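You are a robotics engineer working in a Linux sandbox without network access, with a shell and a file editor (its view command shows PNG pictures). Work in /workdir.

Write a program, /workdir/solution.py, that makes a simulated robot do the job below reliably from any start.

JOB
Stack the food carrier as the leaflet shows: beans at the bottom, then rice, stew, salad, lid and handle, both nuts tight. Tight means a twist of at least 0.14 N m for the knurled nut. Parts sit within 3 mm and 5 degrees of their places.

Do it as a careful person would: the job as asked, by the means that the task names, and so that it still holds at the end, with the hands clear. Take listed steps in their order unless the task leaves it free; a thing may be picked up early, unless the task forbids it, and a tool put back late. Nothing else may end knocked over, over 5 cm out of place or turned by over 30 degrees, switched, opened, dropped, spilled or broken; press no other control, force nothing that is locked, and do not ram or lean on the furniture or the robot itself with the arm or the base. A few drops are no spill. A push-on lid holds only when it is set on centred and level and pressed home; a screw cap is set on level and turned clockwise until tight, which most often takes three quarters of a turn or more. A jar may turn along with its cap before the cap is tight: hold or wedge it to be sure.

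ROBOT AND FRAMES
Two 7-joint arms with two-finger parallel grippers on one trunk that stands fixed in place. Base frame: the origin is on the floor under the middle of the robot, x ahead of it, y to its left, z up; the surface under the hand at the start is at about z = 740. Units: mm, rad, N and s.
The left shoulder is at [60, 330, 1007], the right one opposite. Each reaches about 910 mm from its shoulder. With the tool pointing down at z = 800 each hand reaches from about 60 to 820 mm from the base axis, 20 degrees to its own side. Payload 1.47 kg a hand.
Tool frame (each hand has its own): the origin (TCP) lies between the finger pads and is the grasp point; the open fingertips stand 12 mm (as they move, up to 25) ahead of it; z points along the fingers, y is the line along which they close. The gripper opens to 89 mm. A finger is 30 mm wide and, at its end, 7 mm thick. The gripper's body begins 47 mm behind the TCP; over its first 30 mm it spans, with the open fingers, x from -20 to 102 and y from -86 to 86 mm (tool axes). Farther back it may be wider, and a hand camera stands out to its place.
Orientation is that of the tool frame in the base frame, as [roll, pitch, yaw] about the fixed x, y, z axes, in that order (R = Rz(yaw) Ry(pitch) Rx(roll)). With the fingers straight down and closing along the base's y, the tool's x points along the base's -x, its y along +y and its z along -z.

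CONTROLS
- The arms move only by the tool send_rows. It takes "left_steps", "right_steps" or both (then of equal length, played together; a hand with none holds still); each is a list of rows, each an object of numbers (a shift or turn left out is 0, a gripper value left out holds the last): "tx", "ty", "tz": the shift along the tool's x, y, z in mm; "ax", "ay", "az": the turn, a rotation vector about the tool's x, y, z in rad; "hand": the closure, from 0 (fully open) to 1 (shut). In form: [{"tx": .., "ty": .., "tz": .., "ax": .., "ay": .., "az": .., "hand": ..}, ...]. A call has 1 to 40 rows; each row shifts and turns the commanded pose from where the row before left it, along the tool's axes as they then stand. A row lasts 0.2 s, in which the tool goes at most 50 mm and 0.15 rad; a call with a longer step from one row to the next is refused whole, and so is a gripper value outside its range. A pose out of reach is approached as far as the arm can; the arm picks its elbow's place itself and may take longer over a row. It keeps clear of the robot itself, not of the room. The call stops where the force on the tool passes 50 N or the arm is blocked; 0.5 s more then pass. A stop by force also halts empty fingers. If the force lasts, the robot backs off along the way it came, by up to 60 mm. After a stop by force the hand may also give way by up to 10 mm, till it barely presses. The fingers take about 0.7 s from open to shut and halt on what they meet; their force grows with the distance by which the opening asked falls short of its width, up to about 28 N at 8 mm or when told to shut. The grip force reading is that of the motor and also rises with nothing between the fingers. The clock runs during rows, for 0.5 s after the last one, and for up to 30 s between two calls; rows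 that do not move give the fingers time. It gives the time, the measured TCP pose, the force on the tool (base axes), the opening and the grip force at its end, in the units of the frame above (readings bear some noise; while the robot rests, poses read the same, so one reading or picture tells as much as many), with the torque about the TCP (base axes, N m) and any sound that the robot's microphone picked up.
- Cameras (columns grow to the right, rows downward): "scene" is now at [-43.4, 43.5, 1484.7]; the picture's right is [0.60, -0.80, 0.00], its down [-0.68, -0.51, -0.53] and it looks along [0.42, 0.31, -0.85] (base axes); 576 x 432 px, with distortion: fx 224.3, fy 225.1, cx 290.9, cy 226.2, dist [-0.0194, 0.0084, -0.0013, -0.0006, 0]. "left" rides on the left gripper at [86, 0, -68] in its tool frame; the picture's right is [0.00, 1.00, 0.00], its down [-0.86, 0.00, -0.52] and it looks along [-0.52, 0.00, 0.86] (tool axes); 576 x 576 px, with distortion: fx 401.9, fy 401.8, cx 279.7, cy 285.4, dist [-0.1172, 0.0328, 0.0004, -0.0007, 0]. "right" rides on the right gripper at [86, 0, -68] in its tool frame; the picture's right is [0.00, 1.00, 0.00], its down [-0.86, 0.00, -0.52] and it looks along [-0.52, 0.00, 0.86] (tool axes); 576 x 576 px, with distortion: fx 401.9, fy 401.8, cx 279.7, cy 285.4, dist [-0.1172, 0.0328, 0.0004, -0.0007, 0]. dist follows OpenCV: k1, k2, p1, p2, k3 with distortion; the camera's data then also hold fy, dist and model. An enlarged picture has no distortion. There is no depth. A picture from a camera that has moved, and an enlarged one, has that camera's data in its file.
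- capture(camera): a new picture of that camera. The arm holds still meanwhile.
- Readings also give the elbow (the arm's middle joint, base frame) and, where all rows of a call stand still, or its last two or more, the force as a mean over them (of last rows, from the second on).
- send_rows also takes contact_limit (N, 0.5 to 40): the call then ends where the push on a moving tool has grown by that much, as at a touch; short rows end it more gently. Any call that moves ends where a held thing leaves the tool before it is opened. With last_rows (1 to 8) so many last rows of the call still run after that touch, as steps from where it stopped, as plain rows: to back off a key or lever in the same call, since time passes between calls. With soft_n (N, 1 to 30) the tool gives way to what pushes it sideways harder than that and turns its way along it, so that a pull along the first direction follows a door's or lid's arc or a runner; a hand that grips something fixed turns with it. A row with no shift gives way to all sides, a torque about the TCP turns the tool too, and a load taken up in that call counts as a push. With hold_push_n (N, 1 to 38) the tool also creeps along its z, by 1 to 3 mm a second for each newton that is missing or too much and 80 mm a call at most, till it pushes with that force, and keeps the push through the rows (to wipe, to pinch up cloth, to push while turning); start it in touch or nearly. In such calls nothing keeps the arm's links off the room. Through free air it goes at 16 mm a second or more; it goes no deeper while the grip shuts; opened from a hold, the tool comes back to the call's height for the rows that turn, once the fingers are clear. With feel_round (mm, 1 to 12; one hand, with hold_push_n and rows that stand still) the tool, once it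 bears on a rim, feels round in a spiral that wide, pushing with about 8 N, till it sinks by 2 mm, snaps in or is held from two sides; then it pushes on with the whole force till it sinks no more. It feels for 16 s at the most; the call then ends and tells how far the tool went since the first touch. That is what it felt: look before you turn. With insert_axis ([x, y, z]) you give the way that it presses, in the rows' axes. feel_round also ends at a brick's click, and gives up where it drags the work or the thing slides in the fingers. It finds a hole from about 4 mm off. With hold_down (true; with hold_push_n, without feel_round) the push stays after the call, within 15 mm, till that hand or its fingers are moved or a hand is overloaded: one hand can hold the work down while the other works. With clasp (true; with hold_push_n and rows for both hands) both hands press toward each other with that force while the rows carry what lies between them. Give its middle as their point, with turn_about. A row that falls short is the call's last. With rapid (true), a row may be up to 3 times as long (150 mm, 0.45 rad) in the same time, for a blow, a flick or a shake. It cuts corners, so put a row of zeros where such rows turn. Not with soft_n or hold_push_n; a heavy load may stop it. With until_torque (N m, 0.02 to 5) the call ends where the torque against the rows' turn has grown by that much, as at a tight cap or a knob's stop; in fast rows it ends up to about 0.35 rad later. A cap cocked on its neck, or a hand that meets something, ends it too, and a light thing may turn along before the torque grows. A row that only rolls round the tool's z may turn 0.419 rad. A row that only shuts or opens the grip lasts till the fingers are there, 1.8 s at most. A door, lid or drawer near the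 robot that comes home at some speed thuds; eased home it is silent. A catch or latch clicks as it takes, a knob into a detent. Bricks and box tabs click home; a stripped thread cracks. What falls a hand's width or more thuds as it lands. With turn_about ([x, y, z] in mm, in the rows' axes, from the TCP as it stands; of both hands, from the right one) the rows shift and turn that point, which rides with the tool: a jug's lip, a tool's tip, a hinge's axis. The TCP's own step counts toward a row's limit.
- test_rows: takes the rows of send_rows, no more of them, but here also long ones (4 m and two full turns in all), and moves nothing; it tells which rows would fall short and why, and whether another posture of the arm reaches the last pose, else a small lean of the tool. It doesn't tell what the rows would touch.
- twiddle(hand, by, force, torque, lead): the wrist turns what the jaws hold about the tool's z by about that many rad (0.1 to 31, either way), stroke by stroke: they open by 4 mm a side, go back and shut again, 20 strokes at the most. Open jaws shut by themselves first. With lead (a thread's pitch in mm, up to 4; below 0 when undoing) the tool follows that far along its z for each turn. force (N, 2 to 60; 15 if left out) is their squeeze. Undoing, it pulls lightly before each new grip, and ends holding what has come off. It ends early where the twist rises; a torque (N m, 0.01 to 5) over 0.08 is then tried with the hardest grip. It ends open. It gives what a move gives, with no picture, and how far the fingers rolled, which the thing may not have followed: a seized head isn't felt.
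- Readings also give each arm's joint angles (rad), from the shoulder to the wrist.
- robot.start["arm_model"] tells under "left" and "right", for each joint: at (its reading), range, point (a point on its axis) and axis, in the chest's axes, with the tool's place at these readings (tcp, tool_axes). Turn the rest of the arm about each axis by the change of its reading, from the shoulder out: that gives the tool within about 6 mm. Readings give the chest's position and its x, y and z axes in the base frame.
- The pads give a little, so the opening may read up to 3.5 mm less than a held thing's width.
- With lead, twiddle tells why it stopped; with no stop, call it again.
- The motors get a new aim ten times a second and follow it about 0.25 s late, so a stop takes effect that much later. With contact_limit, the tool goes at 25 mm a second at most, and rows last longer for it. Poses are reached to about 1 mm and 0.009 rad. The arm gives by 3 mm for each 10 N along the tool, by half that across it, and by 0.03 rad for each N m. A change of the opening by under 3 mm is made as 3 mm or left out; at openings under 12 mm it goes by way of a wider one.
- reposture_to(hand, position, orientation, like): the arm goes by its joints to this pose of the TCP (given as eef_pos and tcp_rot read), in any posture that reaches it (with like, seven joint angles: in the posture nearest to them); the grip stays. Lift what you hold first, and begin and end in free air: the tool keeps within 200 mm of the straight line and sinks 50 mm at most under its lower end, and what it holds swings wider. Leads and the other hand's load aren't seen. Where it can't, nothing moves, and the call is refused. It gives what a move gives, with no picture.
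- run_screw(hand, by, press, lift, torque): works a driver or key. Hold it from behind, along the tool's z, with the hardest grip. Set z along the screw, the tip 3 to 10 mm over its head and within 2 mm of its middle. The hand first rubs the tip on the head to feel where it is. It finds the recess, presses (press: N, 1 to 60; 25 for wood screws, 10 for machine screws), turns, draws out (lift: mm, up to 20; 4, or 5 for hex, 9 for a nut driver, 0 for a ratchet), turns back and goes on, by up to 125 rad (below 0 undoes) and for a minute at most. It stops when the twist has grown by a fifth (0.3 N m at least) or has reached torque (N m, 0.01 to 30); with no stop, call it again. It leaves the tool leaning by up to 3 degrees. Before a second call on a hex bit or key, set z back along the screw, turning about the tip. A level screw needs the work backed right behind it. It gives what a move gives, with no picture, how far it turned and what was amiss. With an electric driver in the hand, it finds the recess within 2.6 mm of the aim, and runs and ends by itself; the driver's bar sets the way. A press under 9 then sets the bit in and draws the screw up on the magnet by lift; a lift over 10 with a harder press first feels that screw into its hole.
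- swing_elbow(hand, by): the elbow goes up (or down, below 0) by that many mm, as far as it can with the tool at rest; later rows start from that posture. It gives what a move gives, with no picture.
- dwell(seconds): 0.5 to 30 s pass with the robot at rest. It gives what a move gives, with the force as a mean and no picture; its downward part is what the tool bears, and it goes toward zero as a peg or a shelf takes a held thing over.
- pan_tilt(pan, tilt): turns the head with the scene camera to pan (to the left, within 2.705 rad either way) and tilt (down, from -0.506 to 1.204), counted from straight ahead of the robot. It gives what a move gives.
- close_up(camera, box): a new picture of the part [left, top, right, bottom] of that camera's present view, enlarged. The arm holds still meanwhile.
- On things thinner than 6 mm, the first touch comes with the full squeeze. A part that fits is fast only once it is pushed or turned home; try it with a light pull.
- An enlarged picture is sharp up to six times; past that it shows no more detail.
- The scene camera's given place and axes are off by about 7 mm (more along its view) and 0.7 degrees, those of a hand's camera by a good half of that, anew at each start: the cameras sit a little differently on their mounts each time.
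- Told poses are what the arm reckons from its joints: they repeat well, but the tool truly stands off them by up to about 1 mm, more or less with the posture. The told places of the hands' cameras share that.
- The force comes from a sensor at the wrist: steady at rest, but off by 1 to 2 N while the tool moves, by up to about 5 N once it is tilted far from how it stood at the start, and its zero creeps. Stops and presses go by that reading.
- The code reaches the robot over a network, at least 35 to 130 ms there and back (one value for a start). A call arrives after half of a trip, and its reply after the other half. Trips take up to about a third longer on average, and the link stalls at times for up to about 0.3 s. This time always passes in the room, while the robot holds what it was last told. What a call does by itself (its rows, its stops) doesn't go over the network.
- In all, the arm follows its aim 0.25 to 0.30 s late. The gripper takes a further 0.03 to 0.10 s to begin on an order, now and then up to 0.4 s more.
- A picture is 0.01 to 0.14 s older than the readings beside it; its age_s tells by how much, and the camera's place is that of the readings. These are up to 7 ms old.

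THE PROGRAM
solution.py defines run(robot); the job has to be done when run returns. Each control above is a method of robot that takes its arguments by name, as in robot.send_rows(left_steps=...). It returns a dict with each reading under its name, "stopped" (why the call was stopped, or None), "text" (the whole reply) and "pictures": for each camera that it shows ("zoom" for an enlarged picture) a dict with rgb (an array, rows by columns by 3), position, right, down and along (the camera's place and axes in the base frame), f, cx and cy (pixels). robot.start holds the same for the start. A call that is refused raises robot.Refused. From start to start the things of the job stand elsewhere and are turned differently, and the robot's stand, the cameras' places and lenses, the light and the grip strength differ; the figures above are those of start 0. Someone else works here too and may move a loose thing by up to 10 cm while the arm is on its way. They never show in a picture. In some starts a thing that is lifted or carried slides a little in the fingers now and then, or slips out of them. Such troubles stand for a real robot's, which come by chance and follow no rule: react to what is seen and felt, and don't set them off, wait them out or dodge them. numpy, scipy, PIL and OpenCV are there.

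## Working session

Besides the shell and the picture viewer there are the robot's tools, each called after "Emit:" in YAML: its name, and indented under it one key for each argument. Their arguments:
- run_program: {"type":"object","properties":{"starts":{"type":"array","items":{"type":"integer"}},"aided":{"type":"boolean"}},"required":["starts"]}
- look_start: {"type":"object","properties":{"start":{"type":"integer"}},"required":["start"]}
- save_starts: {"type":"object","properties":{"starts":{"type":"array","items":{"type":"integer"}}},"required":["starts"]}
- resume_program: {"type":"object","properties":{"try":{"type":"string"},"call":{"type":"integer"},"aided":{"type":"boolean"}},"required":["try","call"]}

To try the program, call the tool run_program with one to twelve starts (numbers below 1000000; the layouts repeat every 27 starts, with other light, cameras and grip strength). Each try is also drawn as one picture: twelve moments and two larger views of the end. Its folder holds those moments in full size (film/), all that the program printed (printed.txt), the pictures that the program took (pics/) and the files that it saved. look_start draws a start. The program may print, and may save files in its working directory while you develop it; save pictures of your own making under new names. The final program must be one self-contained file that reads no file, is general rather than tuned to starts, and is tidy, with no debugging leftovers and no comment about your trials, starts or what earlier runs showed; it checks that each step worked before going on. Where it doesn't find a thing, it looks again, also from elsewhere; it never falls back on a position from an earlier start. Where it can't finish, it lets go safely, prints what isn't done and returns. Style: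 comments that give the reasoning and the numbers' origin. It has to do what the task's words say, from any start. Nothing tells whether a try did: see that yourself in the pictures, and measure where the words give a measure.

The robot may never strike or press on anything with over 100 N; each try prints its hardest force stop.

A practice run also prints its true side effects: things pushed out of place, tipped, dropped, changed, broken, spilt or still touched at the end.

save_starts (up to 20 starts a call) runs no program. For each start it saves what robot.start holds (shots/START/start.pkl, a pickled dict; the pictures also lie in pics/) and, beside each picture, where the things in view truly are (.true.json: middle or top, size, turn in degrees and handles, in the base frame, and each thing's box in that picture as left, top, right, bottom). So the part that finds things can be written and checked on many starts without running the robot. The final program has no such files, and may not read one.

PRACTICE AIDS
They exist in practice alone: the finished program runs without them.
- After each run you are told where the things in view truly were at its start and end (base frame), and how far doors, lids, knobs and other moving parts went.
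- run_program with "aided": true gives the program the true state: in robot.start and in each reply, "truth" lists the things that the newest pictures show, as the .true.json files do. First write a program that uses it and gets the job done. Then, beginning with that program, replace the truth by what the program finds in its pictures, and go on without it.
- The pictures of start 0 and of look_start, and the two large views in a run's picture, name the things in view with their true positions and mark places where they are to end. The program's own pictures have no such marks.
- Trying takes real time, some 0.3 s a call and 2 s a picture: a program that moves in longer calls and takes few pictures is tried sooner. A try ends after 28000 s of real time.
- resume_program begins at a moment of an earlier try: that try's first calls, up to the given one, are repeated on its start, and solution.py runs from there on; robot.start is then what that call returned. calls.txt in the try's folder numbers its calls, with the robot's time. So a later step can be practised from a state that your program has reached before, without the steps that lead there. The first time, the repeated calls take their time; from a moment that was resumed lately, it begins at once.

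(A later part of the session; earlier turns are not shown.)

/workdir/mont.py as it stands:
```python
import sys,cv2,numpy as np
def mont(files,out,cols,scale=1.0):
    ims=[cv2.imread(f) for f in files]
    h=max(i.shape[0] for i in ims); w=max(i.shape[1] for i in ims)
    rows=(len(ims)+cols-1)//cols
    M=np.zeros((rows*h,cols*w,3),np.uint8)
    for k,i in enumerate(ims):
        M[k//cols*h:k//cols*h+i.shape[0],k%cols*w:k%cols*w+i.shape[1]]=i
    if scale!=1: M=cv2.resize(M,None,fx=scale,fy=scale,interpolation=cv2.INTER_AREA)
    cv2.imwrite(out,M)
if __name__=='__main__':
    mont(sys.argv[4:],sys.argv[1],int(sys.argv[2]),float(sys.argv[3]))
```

```bash
cd /workdir && awk '{n=substr($0,2,3)+0} n>=185&&n<=240' runs/031_start129/log.txt | cut -c1-190
```

```text
[185   264] send_rows 6 {'contact_limit': 4.0} [365.6, 523.7, 787.5] J7 0.859 J56 [0.007, 0.494] F [-0.8, 0.2, 0.0] M [-0.04, -0.11, -0.01] w 36.3 
[186   264] send_rows 1  [365.5, 523.8, 787.6] J7 0.859 J56 [0.007, 0.494] F [-0.7, 0.2, 0.0] M [-0.03, -0.1, -0.01] w 36.3 
[187   266] send_rows 1  [365.5, 523.8, 787.6] J7 0.857 J56 [0.009, 0.492] F [-0.8, -0.1, 0.1] M [-0.08, -0.13, -0.04] w 15.5 
[187   266] >> carry
[188   268] send_rows 5  [365.4, 523.7, 803.3] J7 0.89 J56 [-0.037, 0.55] F [-0.2, -0.1, -2.3] M [0.0, -0.04, -0.04] w 15.5 
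[189   268]    truth frame(534,539,740,y23,t0) beans(535,539,745,y23,t0) rice(535,539,785,y-157,t0) stew(534,539,825,y-157,t0) salad(534,538,865,y23,t0) lid(534,538,905,y32,t0) handle(365,52
[189   268]    fit see_load handle q0.83 s0.70 at [365.1 523.5 756.4] yaw81.8 tilt0.3 d [ 0.1 -0.   0. ] [0.1 0.2 0. ] ov149
[190   272] send_rows 16  [516.7, 379.6, 803.8] J7 0.246 J56 [0.058, 0.628] F [-0.7, 0.0, -2.2] M [0.0, -0.1, -0.02] w 15.5 
[191   272]    truth frame(534,539,740,y23,t0) beans(535,539,745,y23,t0) rice(535,539,785,y-157,t0) stew(534,539,825,y-157,t0) salad(534,538,865,y23,t0) lid(534,538,905,y32,t0) handle(517,37
[191   272]    fit see_load handle q0.82 s0.70 at [516.6 378.7 756.1] yaw23.0 tilt0.5 d [-0.6 -0.4 -0.4] [-0.3  0.3  0.1] ov150
[192   274] send_rows 10  [516.0, 379.5, 1009.3] J7 0.295 J56 [-0.002, 1.208] F [-0.4, 0.1, -1.9] M [-0.01, -0.07, -0.02] w 15.5 
[193   274]    truth frame(534,539,740,y23,t0) beans(535,539,745,y23,t0) rice(535,539,785,y-157,t0) stew(534,539,825,y-157,t0) salad(534,538,865,y23,t0) lid(534,538,905,y32,t0) handle(516,37
[193   274]    fit see_load handle q0.68 s0.70 at [515.7 378.7 961.5] yaw23.1 tilt0.5 d [0. 0. 0.] [0.  0.  0.1] ov151
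[193   274]    fit see_load handle q0.68 s0.78 at [515.8 378.6 961.5] yaw23.2 tilt0.5 d [ 0.1 -0.1  0.1] [-0.1  0.   0.2] ov152
[193   274]    fit see_load handle q0.68 s0.78 at [515.8 378.6 961.6] yaw23.2 tilt0.5 d [-4.5 -2.   0.1] [-0.1  0.   0.2] ov153
[193   274]    fit see_load handle q0.67 s0.78 at [515.8 378.6 961.4] yaw23.2 tilt0.5 d [4.7 1.8 0. ] [-0.  -0.   0.2] ov154
[193   274]    fit see_load handle q0.65 s0.70 at [516.6 379.4 958.2] yaw22.8 tilt2.6 d [0.8 0.7 2.8] [ 1.5 -2.4 -0.2] ov155
[193   274]    fit see_load handle q0.52 s0.78 at [516.4 378.9 961.8] yaw23.1 tilt0.7 d [-3.9 -1.7  6.3] [-0.2 -0.   0.1] ov156
[193   274]    fit see_load handle q0.65 s0.71 at [515.8 379.1 957.9] yaw22.9 tilt2.2 d [4.7 2.4 2.5] [ 1.3 -2.  -0.1] ov157
[193   274]    fit see_load handle q0.66 s0.70 at [515.8 379.  958.7] yaw22.9 tilt1.6 d [0.  0.4 9.3] [ 1.  -1.5 -0.1] ov158
[193   274]    fit see_load handle q0.34 s0.72 at [515.8 380.  951.3] yaw22.9 tilt0.6 d [-4.6 -0.6  1.9] [ 0.6  0.6 -0.1] ov159
[193   274]    fit see_load handle q0.62 s0.71 at [516.  379.5 955.1] yaw22.6 tilt4.2 d [4.8 2.8 5.7] [ 2.4 -3.7 -0.3] ov160
[193   274]    fit see_load handle q0.65 s0.70 at [515.8 378.8 960.7] yaw23.0 tilt0.5 d [ 0.1  0.1 -6.8] [ 0.3 -0.4  0. ] ov161
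[193   274]    fit see_load handle q0.65 s0.78 at [515.8 378.6 961.7] yaw23.2 tilt0.6 d [-4.5 -2.1 -5.7] [-0.1  0.1  0.2] ov162
[193   274]    fit see_load handle q0.68 s0.78 at [515.8 378.6 961.6] yaw23.2 tilt0.5 d [ 4.7  1.8 -5.8] [-0.1  0.1  0.2] ov163
[193   274]    fit see_load handle q0.66 s0.71 at [516.6 379.5 957.4] yaw22.8 tilt3.3 d [-2.  -0.4 -3.9] [-0.4  2.3 -0.3] ov164
[193   274]    fit see_load handle q0.67 s0.70 at [516.6 379.2 959.6] yaw22.9 tilt1.8 d [-6.7 -2.7 -1.8] [-1.3  3.5 -0.1] ov165
[193   274]    fit see_load handle q0.67 s0.70 at [515.8 378.7 961.3] yaw23.1 tilt0.4 d [ 1.8  0.7 -0. ] [-2.2  5.2  0.1] ov166
[193   274]    fit see_load handle q0.63 s0.71 at [516.8 379.8 955.7] yaw22.6 tilt4.5 d [-1.9 -0.2  0.3] [ 0.2  1.2 -0.4] ov167
[193   274]    fit see_load handle q0.26 s0.80 at [523.9 382.4 955.2] yaw22.8 tilt4.5 d [ 0.6  0.6 -0.2] [-0.9  0.8 -0.3] ov168
[193   274]    fit see_load handle q0.62 s0.71 at [515.9 379.2 957. ] yaw22.8 tilt2.9 d [1.8 1.3 1.6] [-0.6  2.6 -0.2] ov169
[193   274]    fit see_load handle q0.60 s0.71 at [516.1 379.7 953.8] yaw22.5 tilt5.2 d [-2.5 -0.2  4.4] [ 0.6  0.7 -0.5] ov170
[193   274]    fit see_load handle q0.32 s0.72 at [525.9 384.  953.2] yaw22.1 tilt7.6 d [2.7 2.2 3.8] [ 2.3 -1.1 -0.7] ov171
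[193   274]    fit see_load handle q0.58 s0.72 at [516.5 380.1 951.6] yaw22.4 tilt6.9 d [2.4 2.2 2.3] [ 1.5 -0.9 -0.6] ov172
[193   274]    fit see_load handle q0.68 s0.78 at [515.8 378.6 961.5] yaw23.2 tilt0.5 d [-2.7 -1.4 -5.9] [-2.3  5.2  0.1] ov173
[193   274]    fit see_load handle q0.38 s0.71 at [526.4 382.3 968.7] yaw22.3 tilt6.4 d [3.2 0.3 1.3] [-0.7 -1.  -0.9] ov174
[193   274]    fit see_load handle q0.26 s0.67 at [516.6 378.2 968.6] yaw22.1 tilt7.3 d [2.6 0.2 1.3] [-0.4 -1.9 -1.1] ov175
[193   274]    fit see_load handle q0.57 s0.78 at [516.3 379.  961.7] yaw23.0 tilt1.6 d [3.5 1.5 0.2] [ 1.6 -4.1  0. ] ov176
[193   274]    fit see_load handle q0.49 s0.76 at [516.3 378.8 964.5] yaw23.1 tilt4.1 d [-1.1 -0.6  3. ] [ 0.6 -1.8  0.1] ov177
[193   274]    fit see_load handle q0.36 s0.69 at [510.3 376.9 958.2] yaw23.1 tilt3.8 d [ 2.1  1.4 -3.2] [ 1.4 -1.7  0.1] ov178
[193   274]    fit see_load handle q0.55 s0.77 at [516.2 379.  961.5] yaw23.0 tilt2.3 d [3.4 1.5 6. ] [ 1.1 -3.6  0. ] ov179
[193   274]    fit see_load handle q0.57 s0.69 at [516.3 379.  961.5] yaw22.9 tilt2.1 d [-1.2 -0.4  6.1] [ 1.4 -3.7 -0. ] ov180
[193   274]    fit see_load handle q0.34 s0.64 at [506.5 374.4 955.1] yaw24.5 tilt6.3 d [-1.7 -1.1 -0.4] [0.6 0.7 1.5] ov181
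[193   274]    fit see_load handle q0.25 s0.67 at [515.4 379.8 950.9] yaw23.3 tilt4.2 d [2.6 2.4 1.4] [ 1.4 -1.2  0.3] ov182
[193   274]    fit see_load handle q0.19 s0.70 at [515.8 379.3 952. ] yaw24.0 tilt6.8 d [-1.6 -0.1  2.6] [-0.6  0.7  1.1] ov183
[193   274]    fit see_load handle q0.29 s0.63 at [505.1 375.3 952.3] yaw23.5 tilt5.3 d [-3.2 -0.2  2.8] [ 1.1 -0.2  0.5] ov184
[193   274]    fit see_load handle q0.48 s0.77 at [515.8 378.2 966.2] yaw23.5 tilt3.5 d [ 3.1  0.6 -1.2] [ 0.5 -2.5  0.6] ov185
[193   274]    fit see_load handle q0.44 s0.76 at [516.4 378.7 967.5] yaw23.2 tilt5.9 d [-0.9 -0.8 -0. ] [-0.6 -0.3  0.3] ov186
[193   274]    fit see_load handle q0.32 s0.61 at [508.4 375.3 966.5] yaw23.2 tilt6.4 d [ 0.3 -0.2 -1. ] [-0.3  0.4  0.3] ov187
[193   274] PRINT handle: it doesn't lie in the fingers as it should
[193   274] >> set_down
[194   279] send_rows 14  [517.3, 380.1, 858.2] J7 0.284 J56 [0.012, 0.778] F [-0.5, 0.2, -1.9] M [-0.02, -0.07, -0.01] w 15.5 
[195   285] send_rows 25 {'contact_limit': 4.0} [518.3, 379.7, 787.5] J7 0.237 J56 [0.079, 0.592] F [-1.1, 0.5, 1.4] M [-0.17, 0.16, -0.04] w 15.5 row 25: TOUCH; 
[195   285] >> let_go
[196   286] send_rows 1  [517.0, 379.8, 787.7] J7 0.236 J56 [0.077, 0.59] F [-0.4, 0.1, -0.1] M [-0.01, -0.06, -0.02] w 35.6 
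[197   287] send_rows 4  [517.3, 380.1, 821.8] J7 0.255 J56 [0.051, 0.682] F [-0.3, 0.2, 0.1] M [-0.03, -0.05, -0.02] w 35.6 
[197   287] >> assemble handle
[197   287] >> inspect handle
[197   287] >> measure_rods
[198   291] send_rows 19  [544.9, 515.6, 1009.9] J7 1.567 J56 [0.051, 1.257] F [-0.5, 0.2, -0.1] M [-0.02, -0.07, -0.01] w 35.6 
[199   291]    truth frame(534,539,740,y23,t0) beans(535,539,745,y23,t0) rice(535,539,785,y-157,t0) stew(534,539,825,y-157,t0) salad(534,538,865,y23,t0) lid(534,538,905,y32,t0) handle(518,38
[199   291]    fit measure_rods  q0.89 s1.00 at [534.5 538.1 740. ] yaw22.8 tilt0.0 d [0.2 0.1 0. ] [ 0.  0. -0.] ov188
[200   291]    fit find_tip  q0.85 s1.00 at [601.  566.1 946. ] yaw0.0 tilt0.0 d [0.1 0.1 0. ] [0. 0. 0.] ov189
[201   291]    fit find_tip  q0.77 s1.00 at [467.9 510.2 946. ] yaw0.0 tilt0.0 d [-0.2 -0.   0. ] [0. 0. 0.] ov190
[201   291]    fit find_tip  q0.77 s1.00 at [468.  510.2 946. ] yaw0.0 tilt0.0 d [-4.7 -0.   0. ] [0. 0. 0.] ov191
[201   291]    fit find_tip  q0.34 s1.00 at [469.7 516.1 946. ] yaw0.0 tilt0.0 d [-0.7  2.   0. ] [0. 0. 0.] ov192
[201   291]    fit find_tip  q0.14 s1.00 at [463.9 513.9 946. ] yaw0.0 tilt0.0 d [-2.  -0.3  0. ] [0. 0. 0.] ov193
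[201   291]    fit find_tip  q0.77 s1.00 at [467.9 510.2 946. ] yaw0.0 tilt0.0 d [ 4.3 -0.   0. ] [0. 0. 0.] ov194
[201   291]    fit find_tip  q0.77 s1.00 at [467.9 510.2 946. ] yaw0.0 tilt0.0 d [2.1 3.9 0. ] [0. 0. 0.] ov195
[201   291]    fit find_tip  q0.77 s1.00 at [467.9 510.2 946. ] yaw0.0 tilt0.0 d [-2.4  3.9  0. ] [0. 0. 0.] ov196
[201   291]    frame True [534.48 538.16 740.  ] 22.8
[201   291]    fit inspect handle q0.17 s1.00 at [536.3 535.8 929.6] yaw24.3 tilt1.2 d [ 1.8 -2.3  1.3] [-0.7  1.   1.5] ov197
[201   291] << inspect False
[201   291] >> search handle
[202   296] send_rows 15  [438.3, 370.6, 1119.3] J7 0.284 J56 [-0.351, 0.953] F [-0.2, 0.1, -0.2] M [0.0, -0.04, -0.04] w 88.8 
[203   296]    truth frame(534,539,740,y23,t0) beans(535,539,745,y23,t0) rice(535,539,785,y-157,t0) stew(534,539,825,y-157,t0) salad(534,538,865,y23,t0) lid(534,538,905,y32,t0) handle(518,38
[203   296] >> pick handle
[204   301] send_rows 6  [519.8, 378.8, 989.5] J7 0.304 J56 [-0.021, 1.169] F [-0.8, 0.0, -0.3] M [0.0, -0.12, -0.01] w 35.6 
[205   301]    truth frame(534,539,740,y23,t0) beans(535,539,745,y23,t0) rice(535,539,785,y-157,t0) stew(534,539,825,y-157,t0) salad(534,538,865,y23,t0) lid(534,538,905,y32,t0) handle(518,38
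[206   302] send_rows 5  [518.1, 379.8, 827.1] J7 0.209 J56 [0.113, 0.705] F [-0.5, 0.3, -0.1] M [-0.04, -0.1, -0.02] w 35.6 
[207   302]    truth frame(534,539,740,y23,t0) beans(535,539,745,y23,t0) rice(535,539,785,y-157,t0) stew(534,539,825,y-157,t0) salad(534,538,865,y23,t0) lid(534,538,905,y32,t0) handle(518,38
[207   302]    fit sight_part handle q0.89 s1.00 at [517.6 379.3 739.6] yaw22.9 tilt0.0 d [-0.9 -0.2 -0.4] [0.  0.  0.1] ov198
[208   304] send_rows 3  [517.8, 378.9, 817.0] J7 0.201 J56 [0.129, 0.675] F [-0.6, 0.5, -0.2] M [-0.07, -0.08, -0.02] w 35.6 
[209   305] send_rows 6 {'contact_limit': 4.0} [517.7, 379.7, 786.2] J7 0.162 J56 [0.182, 0.597] F [-0.7, 0.4, -0.1] M [-0.06, -0.13, -0.01] w 35.6 
[210   306] send_rows 1  [517.6, 379.6, 786.4] J7 0.162 J56 [0.182, 0.597] F [-0.8, 0.5, 0.0] M [-0.08, -0.13, -0.02] w 35.6 
[211   307] send_rows 1  [517.6, 379.6, 786.5] J7 0.162 J56 [0.182, 0.597] F [0.0, 0.4, -0.1] M [-0.03, -0.07, -0.01] w 15.5 
[211   307] >> carry
[212   309] send_rows 5  [517.3, 379.2, 802.8] J7 0.185 J56 [0.15, 0.639] F [-0.6, 0.2, -2.2] M [-0.05, -0.08, -0.02] w 15.5 
[213   309]    truth frame(534,539,740,y23,t0) beans(535,539,745,y23,t0) rice(535,539,785,y-157,t0) stew(534,539,825,y-157,t0) salad(534,538,865,y23,t0) lid(534,538,905,y32,t0) handle(517,37
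[213   309]    fit see_load handle q0.83 s0.79 at [517.  378.7 756.3] yaw22.9 tilt0.3 d [-0.3 -0.5  0.8] [-0.4  0.3 -0. ] ov199
[214   310] send_rows 2  [516.8, 380.2, 802.1] J7 0.182 J56 [0.152, 0.635] F [-0.6, 0.1, -2.2] M [-0.01, -0.08, -0.02] w 15.5 
[215   310]    truth frame(534,539,740,y23,t0) beans(535,539,745,y23,t0) rice(535,539,785,y-157,t0) stew(534,539,825,y-157,t0) salad(534,538,865,y23,t0) lid(534,538,905,y32,t0) handle(517,38
[215   310]    fit see_load handle q0.85 s0.79 at [516.5 379.8 755.5] yaw23.0 tilt0.4 d [ 0.  -0.1  0.1] [-0.1  0.   0.1] ov200
[216   313] send_rows 10  [516.0, 379.3, 1007.8] J7 0.318 J56 [-0.031, 1.206] F [-0.3, 0.2, -2.0] M [-0.02, -0.06, -0.02] w 15.5 
[217   313]    truth frame(534,539,740,y23,t0) beans(535,539,745,y23,t0) rice(535,539,785,y-157,t0) stew(534,539,825,y-157,t0) salad(534,538,865,y23,t0) lid(534,538,905,y32,t0) handle(516,38
[217   313]    fit see_load handle q0.68 s0.78 at [515.9 379.  961.5] yaw23.0 tilt0.2 d [0.1 0.  0. ] [ 0.1 -0.   0.1] ov201
[217   313]    fit see_load handle q0.68 s0.78 at [515.9 379.  961.5] yaw23.0 tilt0.2 d [0.1 0.  0. ] [0.1 0.  0.1] ov202
[217   313]    fit see_load handle q0.57 s0.77 at [516.5 379.2 961.8] yaw22.9 tilt1.0 d [-3.9 -1.7  0.3] [-0.6  0.5  0. ] ov203
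[217   313]    fit see_load handle q0.68 s0.78 at [515.9 378.9 961.4] yaw23.1 tilt0.2 d [ 4.7  1.9 -0. ] [ 0.  -0.1  0.2] ov204
[217   313]    fit see_load handle q0.64 s0.78 at [516.  379.  959.8] yaw23.1 tilt0.9 d [0.1 0.  4.3] [ 0.6 -1.   0.2] ov205
[217   313]    fit see_load handle q0.54 s0.79 at [516.7 379.5 958. ] yaw22.8 tilt2.3 d [-3.7 -1.4  2.5] [ 0.6 -2.4 -0.2] ov206
[217   313]    fit see_load handle q0.66 s0.80 at [516.1 379.  958.5] yaw23.1 tilt1.8 d [4.8 2.  3. ] [ 0.9 -1.9  0.2] ov207
[217   313]    fit see_load handle q0.60 s0.81 at [516.3 379.5 954.9] yaw22.8 tilt4.4 d [0.5 0.5 5.4] [ 2.  -4.2 -0.1] ov208
[217   313]    fit see_load handle q0.33 s0.71 at [516.1 380.3 951.7] yaw22.7 tilt1.0 d [-4.4 -0.6  2.2] [ 0.8  0.7 -0.3] ov209
[217   313]    fit see_load handle q0.60 s0.71 at [516.2 379.9 953.7] yaw22.5 tilt5.3 d [5.  2.9 4.3] [ 3.1 -4.6 -0.4] ov210
[217   313]    fit see_load handle q0.65 s0.78 at [515.9 378.9 961.8] yaw23.1 tilt0.4 d [ 0.1 -0.1 -5.7] [-0.   0.1  0.2] ov211
[217   313]    fit see_load handle q0.66 s0.78 at [516.  378.8 961.9] yaw23.2 tilt0.5 d [-4.4 -2.1 -5.6] [-0.1  0.2  0.3] ov212
[217   313]    fit see_load handle q0.25 s0.76 at [510.8 376.8 963.2] yaw22.8 tilt2.4 d [-0.4 -0.1 -4.2] [-1.1  1.9 -0.1] ov213
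[217   313]    fit see_load handle q0.65 s0.80 at [516.1 379.  958.3] yaw23.1 tilt2.0 d [-2.5 -1.1 -3.1] [-1.3  3.2  0.2] ov214
[217   313]    fit see_load handle q0.68 s0.79 at [516.1 379.  959. ] yaw23.1 tilt1.5 d [-7.1 -3.1 -2.4] [-1.4  3.7  0.2] ov215
[217   313]    fit see_load handle q0.65 s0.80 at [516.1 379.1 957.8] yaw23.1 tilt2.4 d [ 2.1  0.9 -3.6] [-1.   3.   0.2] ov216
[217   313]    fit see_load handle q0.62 s0.71 at [516.8 379.9 956.4] yaw22.6 tilt4.0 d [-1.8 -0.3  1. ] [-0.   1.7 -0.3] ov217
[217   313]    fit see_load handle q0.25 s0.80 at [524.8 382.9 956.1] yaw22.8 tilt4.6 d [1.6 0.8 0.6] [-0.9  0.7 -0.1] ov218
[217   313]    fit see_load handle q0.61 s0.70 at [517.  380.2 954.2] yaw22.4 tilt5.6 d [ 3.   2.  -1.2] [ 0.7  0.2 -0.4] ov219
[217   313]    fit see_load handle q0.61 s0.71 at [517.1 380.2 954. ] yaw22.4 tilt5.8 d [-1.6  0.   4.6] [ 0.7  0.  -0.4] ov220
[217   313]    fit see_load handle q0.27 s0.73 at [525.5 384.2 952.4] yaw21.9 tilt7.4 d [2.3 2.1 2.9] [ 1.8 -1.3 -0.9] ov221
[217   313]    fit see_load handle q0.59 s0.71 at [517.2 380.5 952.7] yaw22.3 tilt6.7 d [3.2 2.2 3.3] [ 1.2 -0.8 -0.6] ov222
[217   313]    fit see_load handle q0.70 s0.78 at [515.9 378.9 961.5] yaw23.1 tilt0.2 d [-2.6 -1.2 -5.9] [-2.2  5.2  0.2] ov223
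[217   313]    fit see_load handle q0.39 s0.72 at [526.5 382.4 968.7] yaw22.1 tilt6.4 d [3.3 0.4 1.2] [-0.9 -1.1 -0.9] ov224
[217   313]    fit see_load handle q0.29 s0.66 at [517.3 378.6 969. ] yaw22.0 tilt7.3 d [3.3 0.4 1.6] [-0.3 -1.9 -1.1] ov225
[217   313]    fit see_load handle q0.46 s0.76 at [515.8 379.1 961.1] yaw22.9 tilt3.2 d [ 2.8  1.4 -0.4] [ 1.1 -2.5 -0. ] ov226
[217   313]    fit see_load handle q0.47 s0.77 at [516.4 379.1 964.7] yaw22.9 tilt4.3 d [-1.2 -0.6  3.1] [ 0.5 -1.7  0. ] ov227
[217   313]    fit see_load handle q0.37 s0.70 at [510.2 377.1 958.1] yaw23.1 tilt4.0 d [ 1.8  1.3 -3.3] [ 1.3 -1.6  0.1] ov228
[217   313]    fit see_load handle q0.69 s0.78 at [515.9 378.9 961.5] yaw23.1 tilt0.3 d [2.9 1.1 6. ] [ 2.3 -5.2  0.2] ov229
[217   313]    fit see_load handle q0.53 s0.67 at [515.7 378.9 961.2] yaw23.0 tilt2.1 d [-1.9 -0.8  5.7] [ 1.2 -3.8  0.1] ov230
[217   313]    fit see_load handle q0.34 s0.69 at [506.1 375.7 955.3] yaw23.5 tilt6.4 d [-2.3 -0.1 -0.2] [0.9 0.8 0.4] ov231
[217   313]    fit see_load handle q0.32 s0.69 at [516.1 379.8 956.5] yaw22.9 tilt3.1 d [3.1 2.  7. ] [ 1.4 -2.6 -0.1] ov232
[217   313]    fit see_load handle q0.29 s0.69 at [516.3 379.5 957.1] yaw23.2 tilt3.6 d [-1.4 -0.2  7.6] [ 0.9 -2.2  0.2] ov233
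[217   313]    fit see_load handle q0.33 s0.69 at [505.2 375.5 952.7] yaw23.6 tilt5.7 d [-3.2 -0.4  3.2] [1.4 0.2 0.5] ov234
[217   313]    fit see_load handle q0.48 s0.78 at [516.  378.4 966.2] yaw23.5 tilt3.4 d [ 3.   0.6 -1.3] [ 0.7 -2.5  0.6] ov235
[217   313]    fit see_load handle q0.43 s0.66 at [516.6 378.9 967.4] yaw23.2 tilt5.9 d [-1.  -0.8 -0.1] [-0.5 -0.4  0.3] ov236
[217   313]    fit see_load handle q0.32 s0.69 at [508.4 375.6 966.6] yaw23.1 tilt6.5 d [ 0.1 -0.2 -0.9] [-0.2  0.4  0.1] ov237
[217   313] PRINT handle: it doesn't lie in the fingers as it should
[217   313] >> set_down
[218   318] send_rows 14  [515.7, 379.0, 856.9] J7 0.257 J56 [0.051, 0.77] F [-0.1, 0.4, -2.1] M [-0.07, -0.02, -0.01] w 15.5 
[219   323] send_rows 25 {'contact_limit': 4.0} [516.8, 379.5, 786.8] J7 0.155 J56 [0.194, 0.585] F [-0.5, 0.6, -1.9] M [-0.09, -0.08, -0.02] w 15.5 row 25: TOUCH; 
[219   323] >> let_go
[220   324] send_rows 1  [517.0, 379.5, 786.9] J7 0.155 J56 [0.194, 0.585] F [-0.3, 0.6, -0.4] M [-0.09, -0.05, -0.02] w 35.6 
[221   326] send_rows 4  [516.8, 379.4, 821.2] J7 0.202 J56 [0.127, 0.672] F [-0.1, 0.6, -0.4] M [-0.09, -0.02, -0.02] w 35.6 
[221   326] >> assemble handle
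[221   326] >> inspect handle
[221   326] >> measure_rods
[222   330] send_rows 19  [544.7, 515.5, 1010.3] J7 1.532 J56 [0.096, 1.262] F [-0.2, 0.4, -0.4] M [-0.06, -0.02, 0.0] w 35.6 
[223   330]    truth frame(534,539,740,y23,t0) beans(535,539,745,y23,t0) rice(535,539,785,y-157,t0) stew(534,539,825,y-157,t0) salad(534,538,865,y23,t0) lid(534,538,905,y32,t0) handle(517,38
[223   330]    fit measure_rods  q0.90 s1.00 at [534.7 538.1 740. ] yaw22.8 tilt0.0 d [ 0.2 -0.   0. ] [0. 0. 0.] ov238
[224   330]    fit find_tip  q0.82 s1.00 at [601.3 566.  946. ] yaw0.0 tilt0.0 d [ 0.3 -0.   0. ] [0. 0. 0.] ov239
[225   330]    fit find_tip  q0.77 s1.00 at [468.  510.1 946. ] yaw0.0 tilt0.0 d [-0.3 -0.1  0. ] [0. 0. 0.] ov240
[225   330]    fit find_tip  q0.38 s1.00 at [469.4 513.7 946. ] yaw0.0 tilt0.0 d [-3.4  3.5  0. ] [0. 0. 0.] ov241
[225   330]    fit find_tip  q0.38 s1.00 at [469.1 514.7 946. ] yaw0.0 tilt0.0 d [-1.4  0.5  0. ] [0. 0. 0.] ov242
[225   330]    fit find_tip  q0.40 s1.00 at [469.7 515.8 946. ] yaw0.0 tilt0.0 d [3.6 1.6 0. ] [0. 0. 0.] ov243
[225   330]    fit find_tip  q0.74 s1.00 at [468.  510.1 946. ] yaw0.0 tilt0.0 d [ 4.2 -0.1  0. ] [0. 0. 0.] ov244
[225   330]    fit find_tip  q0.77 s1.00 at [468.  510.1 946. ] yaw0.0 tilt0.0 d [2.  3.8 0. ] [0. 0. 0.] ov245
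[225   330]    fit find_tip  q0.77 s1.00 at [468.  510.1 946. ] yaw0.0 tilt0.0 d [-2.5  3.8  0. ] [0. 0. 0.] ov246
[225   330]    frame True [534.68 538.06 740.  ] 22.7
[225   330]    fit inspect handle q0.15 s1.00 at [536.4 535.6 929.7] yaw24.5 tilt1.1 d [ 1.7 -2.4  1.4] [-0.7  0.9  1.7] ov247
[225   330] << inspect False
[225   330] >> search handle
[226   334] send_rows 15  [437.7, 371.1, 1119.8] J7 0.422 J56 [-0.536, 1.028] F [-0.7, 0.2, -0.1] M [-0.03, -0.11, -0.06] w 88.4 
[227   334]    truth frame(534,539,740,y23,t0) beans(535,539,745,y23,t0) rice(535,539,785,y-157,t0) stew(534,539,825,y-157,t0) salad(534,538,865,y23,t0) lid(534,538,905,y32,t0) handle(517,38
[227   334] >> pick handle
[228   339] send_rows 6  [518.5, 378.5, 989.9] J7 0.332 J56 [-0.052, 1.161] F [-0.5, 0.3, -0.2] M [-0.05, -0.07, -0.02] w 36.0 
[229   339]    truth frame(534,539,740,y23,t0) beans(535,539,745,y23,t0) rice(535,539,785,y-157,t0) stew(534,539,825,y-157,t0) salad(534,538,865,y23,t0) lid(534,538,905,y32,t0) handle(517,38
[230   341] send_rows 5  [517.4, 379.6, 827.2] J7 0.112 J56 [0.239, 0.721] F [-0.6, 0.1, -0.1] M [-0.03, -0.11, 0.0] w 36.0 
[231   341]    truth frame(534,539,740,y23,t0) beans(535,539,745,y23,t0) rice(535,539,785,y-157,t0) stew(534,539,825,y-157,t0) salad(534,538,865,y23,t0) lid(534,538,905,y32,t0) handle(517,38
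[231   341]    fit sight_part handle q0.91 s1.00 at [517.2 379.1 739.7] yaw22.7 tilt0.0 d [-0.4 -0.3 -0.3] [0.  0.  0.1] ov248
[232   342] send_rows 3  [517.0, 379.6, 816.4] J7 0.089 J56 [0.269, 0.693] F [-0.7, 0.3, 0.0] M [-0.05, -0.1, -0.01] w 36.0 
[233   344] send_rows 6 {'contact_limit': 4.0} [516.9, 379.8, 786.5] J7 0.014 J56 [0.375, 0.63] F [-0.4, 0.3, -0.2] M [-0.04, -0.06, -0.01] w 36.0 
[234   345] send_rows 1  [516.9, 379.7, 786.9] J7 0.014 J56 [0.375, 0.63] F [-0.5, 0.3, 0.1] M [-0.05, -0.08, -0.02] w 36.0 
[235   346] send_rows 1  [517.0, 379.7, 786.9] J7 0.016 J56 [0.375, 0.63] F [-0.7, 0.2, 0.1] M [-0.03, -0.14, -0.02] w 15.5 
[235   346] >> carry
[236   348] send_rows 5  [517.3, 379.3, 803.1] J7 0.049 J56 [0.328, 0.665] F [-0.3, 0.4, -2.3] M [-0.07, -0.07, -0.02] w 15.5 
[237   348]    truth frame(534,539,740,y23,t0) beans(535,539,745,y23,t0) rice(535,539,785,y-157,t0) stew(534,539,825,y-157,t0) salad(534,538,865,y23,t0) lid(534,538,905,y32,t0) handle(518,37
[237   348]    fit see_load handle q0.82 s0.80 at [517.3 378.8 755.8] yaw22.7 tilt0.4 d [-0.3 -0.4  0.3] [-0.2  0.3  0.1] ov249
[238   349] send_rows 2  [516.3, 379.3, 802.7] J7 0.054 J56 [0.321, 0.649] F [-0.2, 0.3, -2.0] M [-0.04, -0.04, -0.01] w 15.5 
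[239   349]    truth frame(534,539,740,y23,t0) beans(535,539,745,y23,t0) rice(535,539,785,y-157,t0) stew(534,539,825,y-157,t0) salad(534,538,865,y23,t0) lid(534,538,905,y32,t0) handle(517,37
[239   349]    fit see_load handle q0.85 s0.79 at [517.1 378.8 755.5] yaw22.7 tilt0.2 d [ 0.  -0.1 -0. ] [-0.  -0.   0.1] ov250
[240   352] send_rows 10  [516.1, 379.5, 1007.2] J7 0.342 J56 [-0.068, 1.203] F [-0.5, 0.6, -1.9] M [-0.09, -0.08, -0.01] w 15.5 
```

```bash
cd /workdir && ls runs/031_start129 | head -20; ls runs/031_start129/ | wc -l; python3 mont.py /tmp/m.png 2 1.3 runs/031_start129/ov150.jpg runs/031_start129/ov151.jpg; sed -n 1,400p src/p2.py
```

```text
calls.txt
film
film.png
log.txt
ov0.jpg
ov1.jpg
ov10.jpg
ov100.jpg
ov102.jpg
ov103.jpg
ov104.jpg
ov105.jpg
ov106.jpg
ov107.jpg
ov108.jpg
ov109.jpg
ov11.jpg
ov110.jpg
ov111.jpg
ov112.jpg
203
# ---------------------------------------------------------------- pictures
class Mount:
    """Where a hand's camera sits on its tool.

    The told place is off by some mm and tenths of a degree, anew each time;
    `error` is that offset in the camera's axes, found by calibrate().
    """

    def __init__(self):
        self.told, self.error, self.known = [], np.zeros(6), False

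    def note(self, tool, camera):
        self.told.append(tool.inverse() @ camera)

    def on_tool(self):
        """The told mount; a mean, as the TCP's readings bear some noise."""
        turns = Rotation.from_matrix([m.R for m in self.told]).mean()
        return Pose(np.median([m.p for m in self.told], axis=0), turns.as_matrix())


class View:
    """One picture of a hand's camera with all that is known about it."""

    def __init__(self, picture, mount, tool, opening):
        self.develop(picture)
        self.mount = mount
        mount.note(tool, self.told)
        # The camera's place is steadier than the TCP's reading.
        self.tool = self.told @ mount.on_tool().inverse()
        self.free[-26:] = 0                       # the gripper's body shows there
        self.hide(self.tool, finger_shapes(opening, 0.3 if mount.known else 6.0))

    def develop(self, picture):
        self.rgb = picture["rgb"].astype(np.float32)
        self.lens = [picture["f"], picture.get("fy", picture["f"]), picture["cx"], picture["cy"]]
        self.distortion = picture.get("dist", np.zeros(5))
        # In an enlarged picture an edge is some pixels wide; all pixel
        # measures grow with it.  500 px is a little over the plain focal length.
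        self.grain = max(1.0, np.sqrt(picture["f"] / 500))
        self.smooth = cv2.GaussianBlur(self.rgb, (0, 0), 0.7 * self.grain)
        axes = np.array([picture["right"], picture["down"], picture["along"]]).T
        self.told = Pose(picture["position"], Rotation.from_matrix(axes).as_matrix())
        self.free, self.covers = np.ones(self.rgb.shape[:2], np.uint8), []

    @property
    def camera(self):
        error = self.mount.error
        return self.told @ Pose(error[:3], turn(error[3:]))

    def project(self, points):
        seen = self.camera.local(points)
        depth = np.maximum(seen[..., 2], 1.0)
        # Far outside the picture the lens's formula folds back; stay short of it.
        x, y = (np.clip(seen[..., i] / depth, -1.5, 1.5) for i in (0, 1))
        k1, k2, p1, p2 = self.distortion[:4]
        r2 = x * x + y * y
        gain = 1 + k1 * r2 + k2 * r2 * r2
        fx, fy, cx, cy = self.lens
        return np.stack([fx * (x * gain + 2 * p1 * x * y + p2 * (r2 + 2 * x * x)) + cx,
                         fy * (y * gain + p1 * (r2 + 2 * y * y) + 2 * p2 * x * y) + cy], -1)

    def hide(self, pose, shapes):
        """Leave out the pixels that these convex shapes cover, and a seam round them."""
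        self.covers.append((pose, shapes))
        for points in shapes:
            hull = cv2.convexHull(self.project(pose.place(points)).round().astype(np.int32))
            cv2.fillConvexPoly(self.free, hull, 0)
            cv2.polylines(self.free, [hull], True, 0, 3)

    def shows(self, pixels):
        u, v = (np.round(pixels[..., i]).astype(int) for i in (0, 1))
        rows, columns = self.free.shape
        inside = (u >= 3) & (v >= 3) & (u < columns - 3) & (v < rows - 3)
        return inside & (self.free[np.clip(v, 0, rows - 1), np.clip(u, 0, columns - 1)] > 0)

    def sample(self, pixels):
        pixels = pixels.astype(np.float32)
        return cv2.remap(self.smooth, pixels[..., 0], pixels[..., 1], cv2.INTER_LINEAR,
                         borderMode=cv2.BORDER_REPLICATE)

    def colours(self, points):
        """The colours at those of the points that the picture shows."""
        pixels = self.project(points)
        pixels = pixels[self.shows(pixels)]
        return self.sample(pixels[None])[0] if len(pixels) else np.zeros((0, 3))

    def ray(self, pixel):
        fx, fy, cx, cy = self.lens
        flat = cv2.undistortPoints(np.array([[pixel]], float), np.array(
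            [[fx, 0, cx], [0, fy, cy], [0, 0, 1]]), np.array(self.distortion, float))
        return self.camera.R @ np.append(flat.ravel(), 1.0)

    def on_level(self, pixel, z):
        ray, eye = self.ray(pixel), self.camera.p
        return eye + ray * (z - eye[2]) / min(ray[2], -1e-3)


class CloseUp(View):
    """An enlarged part of a view."""

    def __init__(self, picture, whole):
        self.develop(picture)
        self.mount = whole.mount
        for cover in whole.covers:
            self.hide(*cover)


# ---------------------------------------------------------------- edge fitting
FAINTEST_EDGE = 3.0     # grey levels per pixel; the pictures' grain stays below


class Edges:
    """What a picture shows across an outline, within `reach` pixels of it."""

    def __init__(self, view, outline, pose, spread=None, reach=3.0):
        edges = outline(pose.local(view.camera.p))
        self.view, self.total = view, len(edges)
        edges = edges[view.shows(view.project(pose.place(edges[:, 0])))]
        self.points = pose.place(edges[:, 0])
        self.count = len(edges)
        if not self.count:
            return
        pixels = view.project(self.points)
        along = view.project(self.points + 0.2 * edges[:, 1] @ pose.R.T) - pixels
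        along *= view.grain / np.maximum(length(along), 1e-9)[:, None]
        across = along[:, ::-1] * [1, -1]
        # By how many grains each point moves across its edge per mm of shift ...
        self.by_shift = np.stack([((view.project(self.points + 0.2 * axis) - pixels) * across).sum(1)
                                  for axis in np.eye(3)], 1) / (0.2 * view.grain ** 2)
        # ... and so per step of the whole pose.
        self.by_step = self.about(pose.p)
        if spread is not None:
            reach += min(40.0, np.percentile(length(self.by_step @ spread.T), 90) * 2.2)
        reach = np.ceil(reach)
        self.offsets = np.arange(-reach, reach + 0.1, 0.5)
        ladder = np.arange(-reach - 1, reach + 1.1, 0.5)
        across_line = pixels[:, None] + ladder[:, None] * across[:, None]
        profile = sum(view.sample(across_line + k * along[:, None]) for k in (-1.3, 0, 1.3)) / 3
        slope = length(profile[:, 2:] - profile[:, :-2])
        before, here, after = slope[:, :-2], slope[:, 1:-1], slope[:, 2:]
        peak = (here >= before) & (here > after) & (here > FAINTEST_EDGE)
        # Strong edges count little more than clear ones: a glint is no better.
        self.strength = peak * here / (here + 2 * FAINTEST_EDGE)
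        self.exact = self.offsets + 0.25 * (before - after) / np.minimum(
            before - 2 * here + after, -1e-6)

    def about(self, centre):
        return np.hstack([self.by_shift, np.cross(self.points - centre, self.by_shift)])

    def support(self, steps, blur):
        """How well each of these steps would lay the outline on edges."""
        tent = np.clip(1 - abs(self.offsets[:, None] - self.offsets) / (2 * blur), 0, 1)
        near = (self.strength[:, None, :] * tent).max(2)
        near -= near.mean(1, keepdims=True)       # clutter fits everywhere: no merit
        index = np.round((steps @ self.by_step.T - self.offsets[0]) * 2).astype(int)
        return near[np.arange(self.count), np.clip(index, 0, len(self.offsets) - 1)].sum(1)

    def nearest(self, width):
        """Each point's distance to its likeliest edge, and the weight of that."""
        merit = self.strength * np.exp(-0.5 * (self.offsets / width) ** 2)
        rows, best = np.arange(self.count), merit.argmax(1)
        found = merit[rows, best] > 0.01
        miss = np.where(found, self.exact[rows, best], 0.0)
        return miss, found * self.strength[rows, best] / (1 + (2 * miss / width) ** 2)


class Fit:
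    """A fitted pose; `quality` is the share of its visible outline that lies on
    edges, `seen` the share of the outline that is visible."""

    def __init__(self, pose, quality, seen):
        self.pose, self.quality, self.seen = pose, quality, seen

    def good(self, quality=0.55, seen=0.45):
        return self.quality >= quality and self.seen >= seen


# A spread is the doubt about a pose: each of its rows is a step (see
# Pose.nudged) by which the pose may be off, one standard deviation long.
def flat_spread(shift, yaw=0.0, rise=0.0, tilt=0.0):
    """The doubt about a thing that stands about level."""
    return np.diag([shift, shift, rise, tilt, tilt, yaw])


def hinged_spread(pose, hinge, shifts, turns):
    """The doubt about a thing that can slide along a hinge's axes and turn about them."""
    slides, axes = hinge.R.T * np.c_[shifts], hinge.R.T * np.c_[turns]
    return np.block([[slides, 0 * axes], [np.cross(axes, pose.p - hinge.p), axes]])


def fit(views, outline, guess, spread):
    """The pose near `guess` at which the outline lies on the pictures' edges.

    A shrinking random search finds the right edges among their neighbours,
    then least squares settle on them.  Both count in standard deviations.
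    """
    def gather(pose, **how):
        every = [Edges(view, outline, pose, **how) for view in views]
        return [e for e in every if e.count], sum(e.total for e in every)

    dice = np.random.default_rng(0)
    pose, gone = guess, np.zeros(6)
    for share in (1.0, 0.35):
        edges, _ = gather(pose, spread=share * spread)
        if not edges:
            return Fit(guess, 0.0, 0.0)
        pull = 0.005 * sum(e.count for e in edges)
        scale = share * max(np.median(length(e.by_step @ spread.T)) for e in edges)
        best = np.zeros((1, 6))
        for narrow in (1.0, 0.4, 0.15):
            steps = dice.normal(size=(1200, 6)) * share * narrow * spread.any(1)
            steps = np.vstack([best, steps + best[np.arange(1200) % len(best)]])
            blur = float(np.clip(0.25 * narrow * scale, 0.75, 3.0))
            merit = sum(e.support(steps @ spread, blur) for e in edges)
            best = steps[np.argsort(pull * length(steps + gone) ** 2 - merit)[:8]]
        pose, gone = pose.nudged(best[0] @ spread), gone + best[0]
    for width in (2.0, 1.4, 1.0, 1.0):
        edges, total = gather(pose, reach=2 * width + 1)
        if not edges:
            return Fit(guess, 0.0, 0.0)
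        miss, weight = np.hstack([e.nearest(width) for e in edges])
        # Neighbouring points err alike, so each counts as 1.5 px, not as its 0.3.
        slopes = np.vstack([e.by_step for e in edges]) @ spread.T / 1.5
        step = np.linalg.solve(slopes.T * weight @ slopes + np.eye(6),
                               slopes.T @ (weight * miss / 1.5) - gone)
        pose, gone = pose.nudged(step @ spread), gone + step
    return Fit(pose, float(np.mean((weight > 0) & (abs(miss) < 1.0))), len(miss) / total)


def best_fit(views, outline, starts, enough=0.8):
    """The best fit from several (guess, spread), tried in turn till one is good enough."""
    best = None
    for guess, spread in starts:
        result = fit(views, outline, guess, spread)
        if best is None or result.quality > best.quality + 0.02:
            best = result
        if best.quality >= enough:
            break
    return best


def calibrate(mount, views, poses, doubt):
    """Find the camera's mount error together with the parts' places.

    The parts stood still in all the views.  Views with the wrist rolled
    differently pin the offset across the tool; the parts' known sizes and the
    table's height pin the rest.  `doubt` is the share of the error still left.
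    """
    names = sorted(poses)
    size, sightings = 6 + 3 * len(names), []
    for view in views:
        for index, name in enumerate(names):
            outline, pose = OUTLINES[kind(name)], poses[name]
            edges = Edges(view, outline, pose)
            if edges.count < 0.5 * edges.total:
                continue
            # Each picture picks its own edges first, lest all settle on wrong ones.
            seen = fit([view], outline, pose, doubt * flat_spread(5.0, 0.02, 4.0, 0.007))
            if not seen.good(0.65):
                continue
            edges = Edges(view, outline, seen.pose)
            miss, weight = edges.nearest(1.0)
            miss -= edges.by_step @ [*(pose.p - seen.pose.p), *turn_vector(pose.R @ seen.pose.R.T)]
            camera, slopes = view.camera, np.zeros((edges.count, size))
            moved = -edges.about(camera.p)
            slopes[:, :3], slopes[:, 3:6] = moved[:, :3] @ camera.R, moved[:, 3:] @ camera.R
            slopes[:, 6 + 3 * index:9 + 3 * index] = edges.by_step[:, [0, 1, 5]]
            sightings.append((slopes, miss, weight))
    # The task gives the mount as good to about 4 mm and 0.4 degrees.
    pull = (1.5 / np.array([4.0] * 3 + [0.007] * 3 + [30.0, 30.0, 0.3] * len(names))) ** 2
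    step = np.zeros(size)
    for tolerance in (10.0, 2.0, 1.0, 0.7):      # px; sightings that disagree fade out
        normal, right = np.diag(pull), -pull * np.append(mount.error, np.zeros(size - 6))
        for slopes, miss, weight in sightings:
            discord = np.average((miss - slopes @ step) ** 2, weights=weight)
            trusted = slopes.T * weight / (1 + discord / tolerance ** 2) ** 2
            normal, right = normal + trusted @ slopes, right + trusted @ miss
        step = np.linalg.solve(normal, right)
    mount.error = mount.error + step[:6]
    for name, (x, y, yaw) in zip(names, step[6:].reshape(-1, 3)):
        poses[name] = poses[name].nudged(np.array([x, y, 0, 0, 0, yaw]))


# ---------------------------------------------------------------- finding parts
def tint(rgb):
    """Red and blue against green, as logarithms: shade doesn't change them."""
    logs = np.log(np.asarray(rgb, np.float32) + 6)
    return logs[..., [0, 2]] - logs[..., 1:2]


def is_red(rgb):
    return tint(rgb)[..., 0] > 0.5


def is_leafy(rgb):
    return (tint(rgb)[..., 1] < -0.5) & (tint(rgb)[..., 0] < -0.1)


def disc_points(pose, z, inner, outer):
    """Points all over a level ring on a part."""
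    return pose.place(np.vstack([arc([0, 0, z], r, 40)[:, 0] for r in np.linspace(inner, outer, 5)]))


def shows_nut(view, pose):
    # A glare pales the nut's red to 0.35; steel stays under 0.1 in any light.
    face = view.colours(disc_points(pose, NUT_TOP, 6, 10))
    return len(face) > 100 and np.mean(tint(face)[:, 0] > 0.2) > 0.75


class Plan:
    """A picture redrawn from straight above, as if all lay `rise` above `base`."""

    STEP = 2.0      # mm per cell

    def __init__(self, view, base, rise):
        self.base, z = base, base + rise
        eye, ahead = view.camera.p, view.camera.R[:, 2]
        height = eye[2] - z
        centre = eye + ahead * height * 0.8
        half = min(450.0, 1.1 * height + 60)
        axis = np.arange(-half, half, self.STEP)
        x, y = np.meshgrid(centre[0] + axis, centre[1] + axis, indexing="ij")
        self.points = np.stack([x, y, np.full_like(x, z)], -1)
        pixels = view.project(self.points)
        self.valid = cv2.erode(view.shows(pixels).astype(np.uint8), np.ones((3, 3))) > 0
        # Blur the picture by as much as it shrinks, lest thin rims fall between cells.
        shrink = view.lens[0] * self.STEP / height
        blurred = cv2.GaussianBlur(view.rgb, (0, 0), max(0.6, 0.4 * shrink))
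        self.rgb = cv2.remap(blurred, *np.moveaxis(pixels.astype(np.float32), -1, 0), cv2.INTER_LINEAR)
        gx, gy = (cv2.Sobel(self.rgb, -1, i, 1 - i, scale=0.125) for i in (0, 1))
        # Edge directions as doubled angles, so that dark to light and light to
        # dark count alike; their length is near 1 for any clear edge.
        xx, yy, xy = (gx * gx).sum(2), (gy * gy).sum(2), (gx * gy).sum(2)
        gain = (self.valid / (xx + yy + 30)).astype(np.float32)
        self.grain = [cv2.GaussianBlur(c * gain, (0, 0), 0.6) for c in (xx - yy, 2 * xy)]

    def match(self, edges, yaw):
        """How well the flat outline, so turned, fits at each cell: up to 1."""
        points, tangents = (edges[:, i] @ turn_z(yaw).T for i in (0, 1))
        cells = np.round(points[:, :2] / self.STEP).astype(int)
        half = abs(cells).max()
        doubled = 2 * np.arctan2(tangents[:, 1], tangents[:, 0]) + np.pi
        total = 0
        for grain, weight in zip(self.grain, (np.cos(doubled), np.sin(doubled))):
            kernel = np.zeros((2 * half + 1,) * 2, np.float32)
            np.add.at(kernel, tuple((cells + half).T), weight / len(cells))
            total = total + cv2.filter2D(grain, -1, kernel, borderType=cv2.BORDER_CONSTANT)
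        return total

    def best_places(self, edges, yaws, least, count):
        """The best few places and turns for an outline, 40 mm apart or more."""
        matches = np.array([self.match(edges, yaw) for yaw in yaws])
        best, places = matches.max(0), []
        while len(places) < count and best.max() > least:
            cell = np.unravel_index(best.argmax(), best.shape)
            yaw = yaws[matches[(slice(None), *cell)].argmax()]
            places.append(standing(self.points[cell], yaw, self.base))
            best[apart(self.points, self.points[cell]) < 40] = 0
        return places


class Finder:
    """Finds the parts that stand on the table, anywhere in a picture."""

    def __init__(self, views, shoulder):
        # The table fills most of the band that the arm works in.
        band = np.array([shoulder * [1, 1, 0] + r * heading(a) + TABLE * UP
                         for r in range(450, 700, 10) for a in np.arange(-0.5, 0.9, 0.02)])
        colours = np.vstack([view.colours(band) for view in views])
        self.brightness = np.median(colours.mean(1))
        tints = tint(colours)
        self.table = np.median(tints, axis=0)
        for _ in range(3):
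            self.table = np.median(tints[length(tints - self.table) < 0.15], axis=0)

    def is_table(self, rgb):
        # Bare steel lies about 0.35 from the table's tint: draw the line halfway.
        return length(tint(rgb) - self.table) < 0.17

    def surroundings(self, view, pose, radius):
        """The share of table round a place, and the table's brightness there."""
        ring = view.colours(disc_points(pose, 0, radius, radius + 25))
        table = self.is_table(ring)
        if not table.any():
            return 0.0, 1.0
        return table.mean(), np.percentile(ring[table].mean(1), 70)

    def contents(self, view, pose):
        """Which pan this is, by its food."""
        food = view.colours(disc_points(pose, 0.5 * (FOOD_TOP + PAN_HEIGHT), 8, 36))
        around, brightness = self.surroundings(view, pose, 70)
        if len(food) < 60 or around < 0.25:
            return None
        grey = food.mean(1)
        if is_red(food).mean() > 0.5:
            return "stew"
        if is_leafy(food).mean() > 0.5:
            return "salad"
        if np.median(grey) < 0.55 * brightness:
            return "beans"
```

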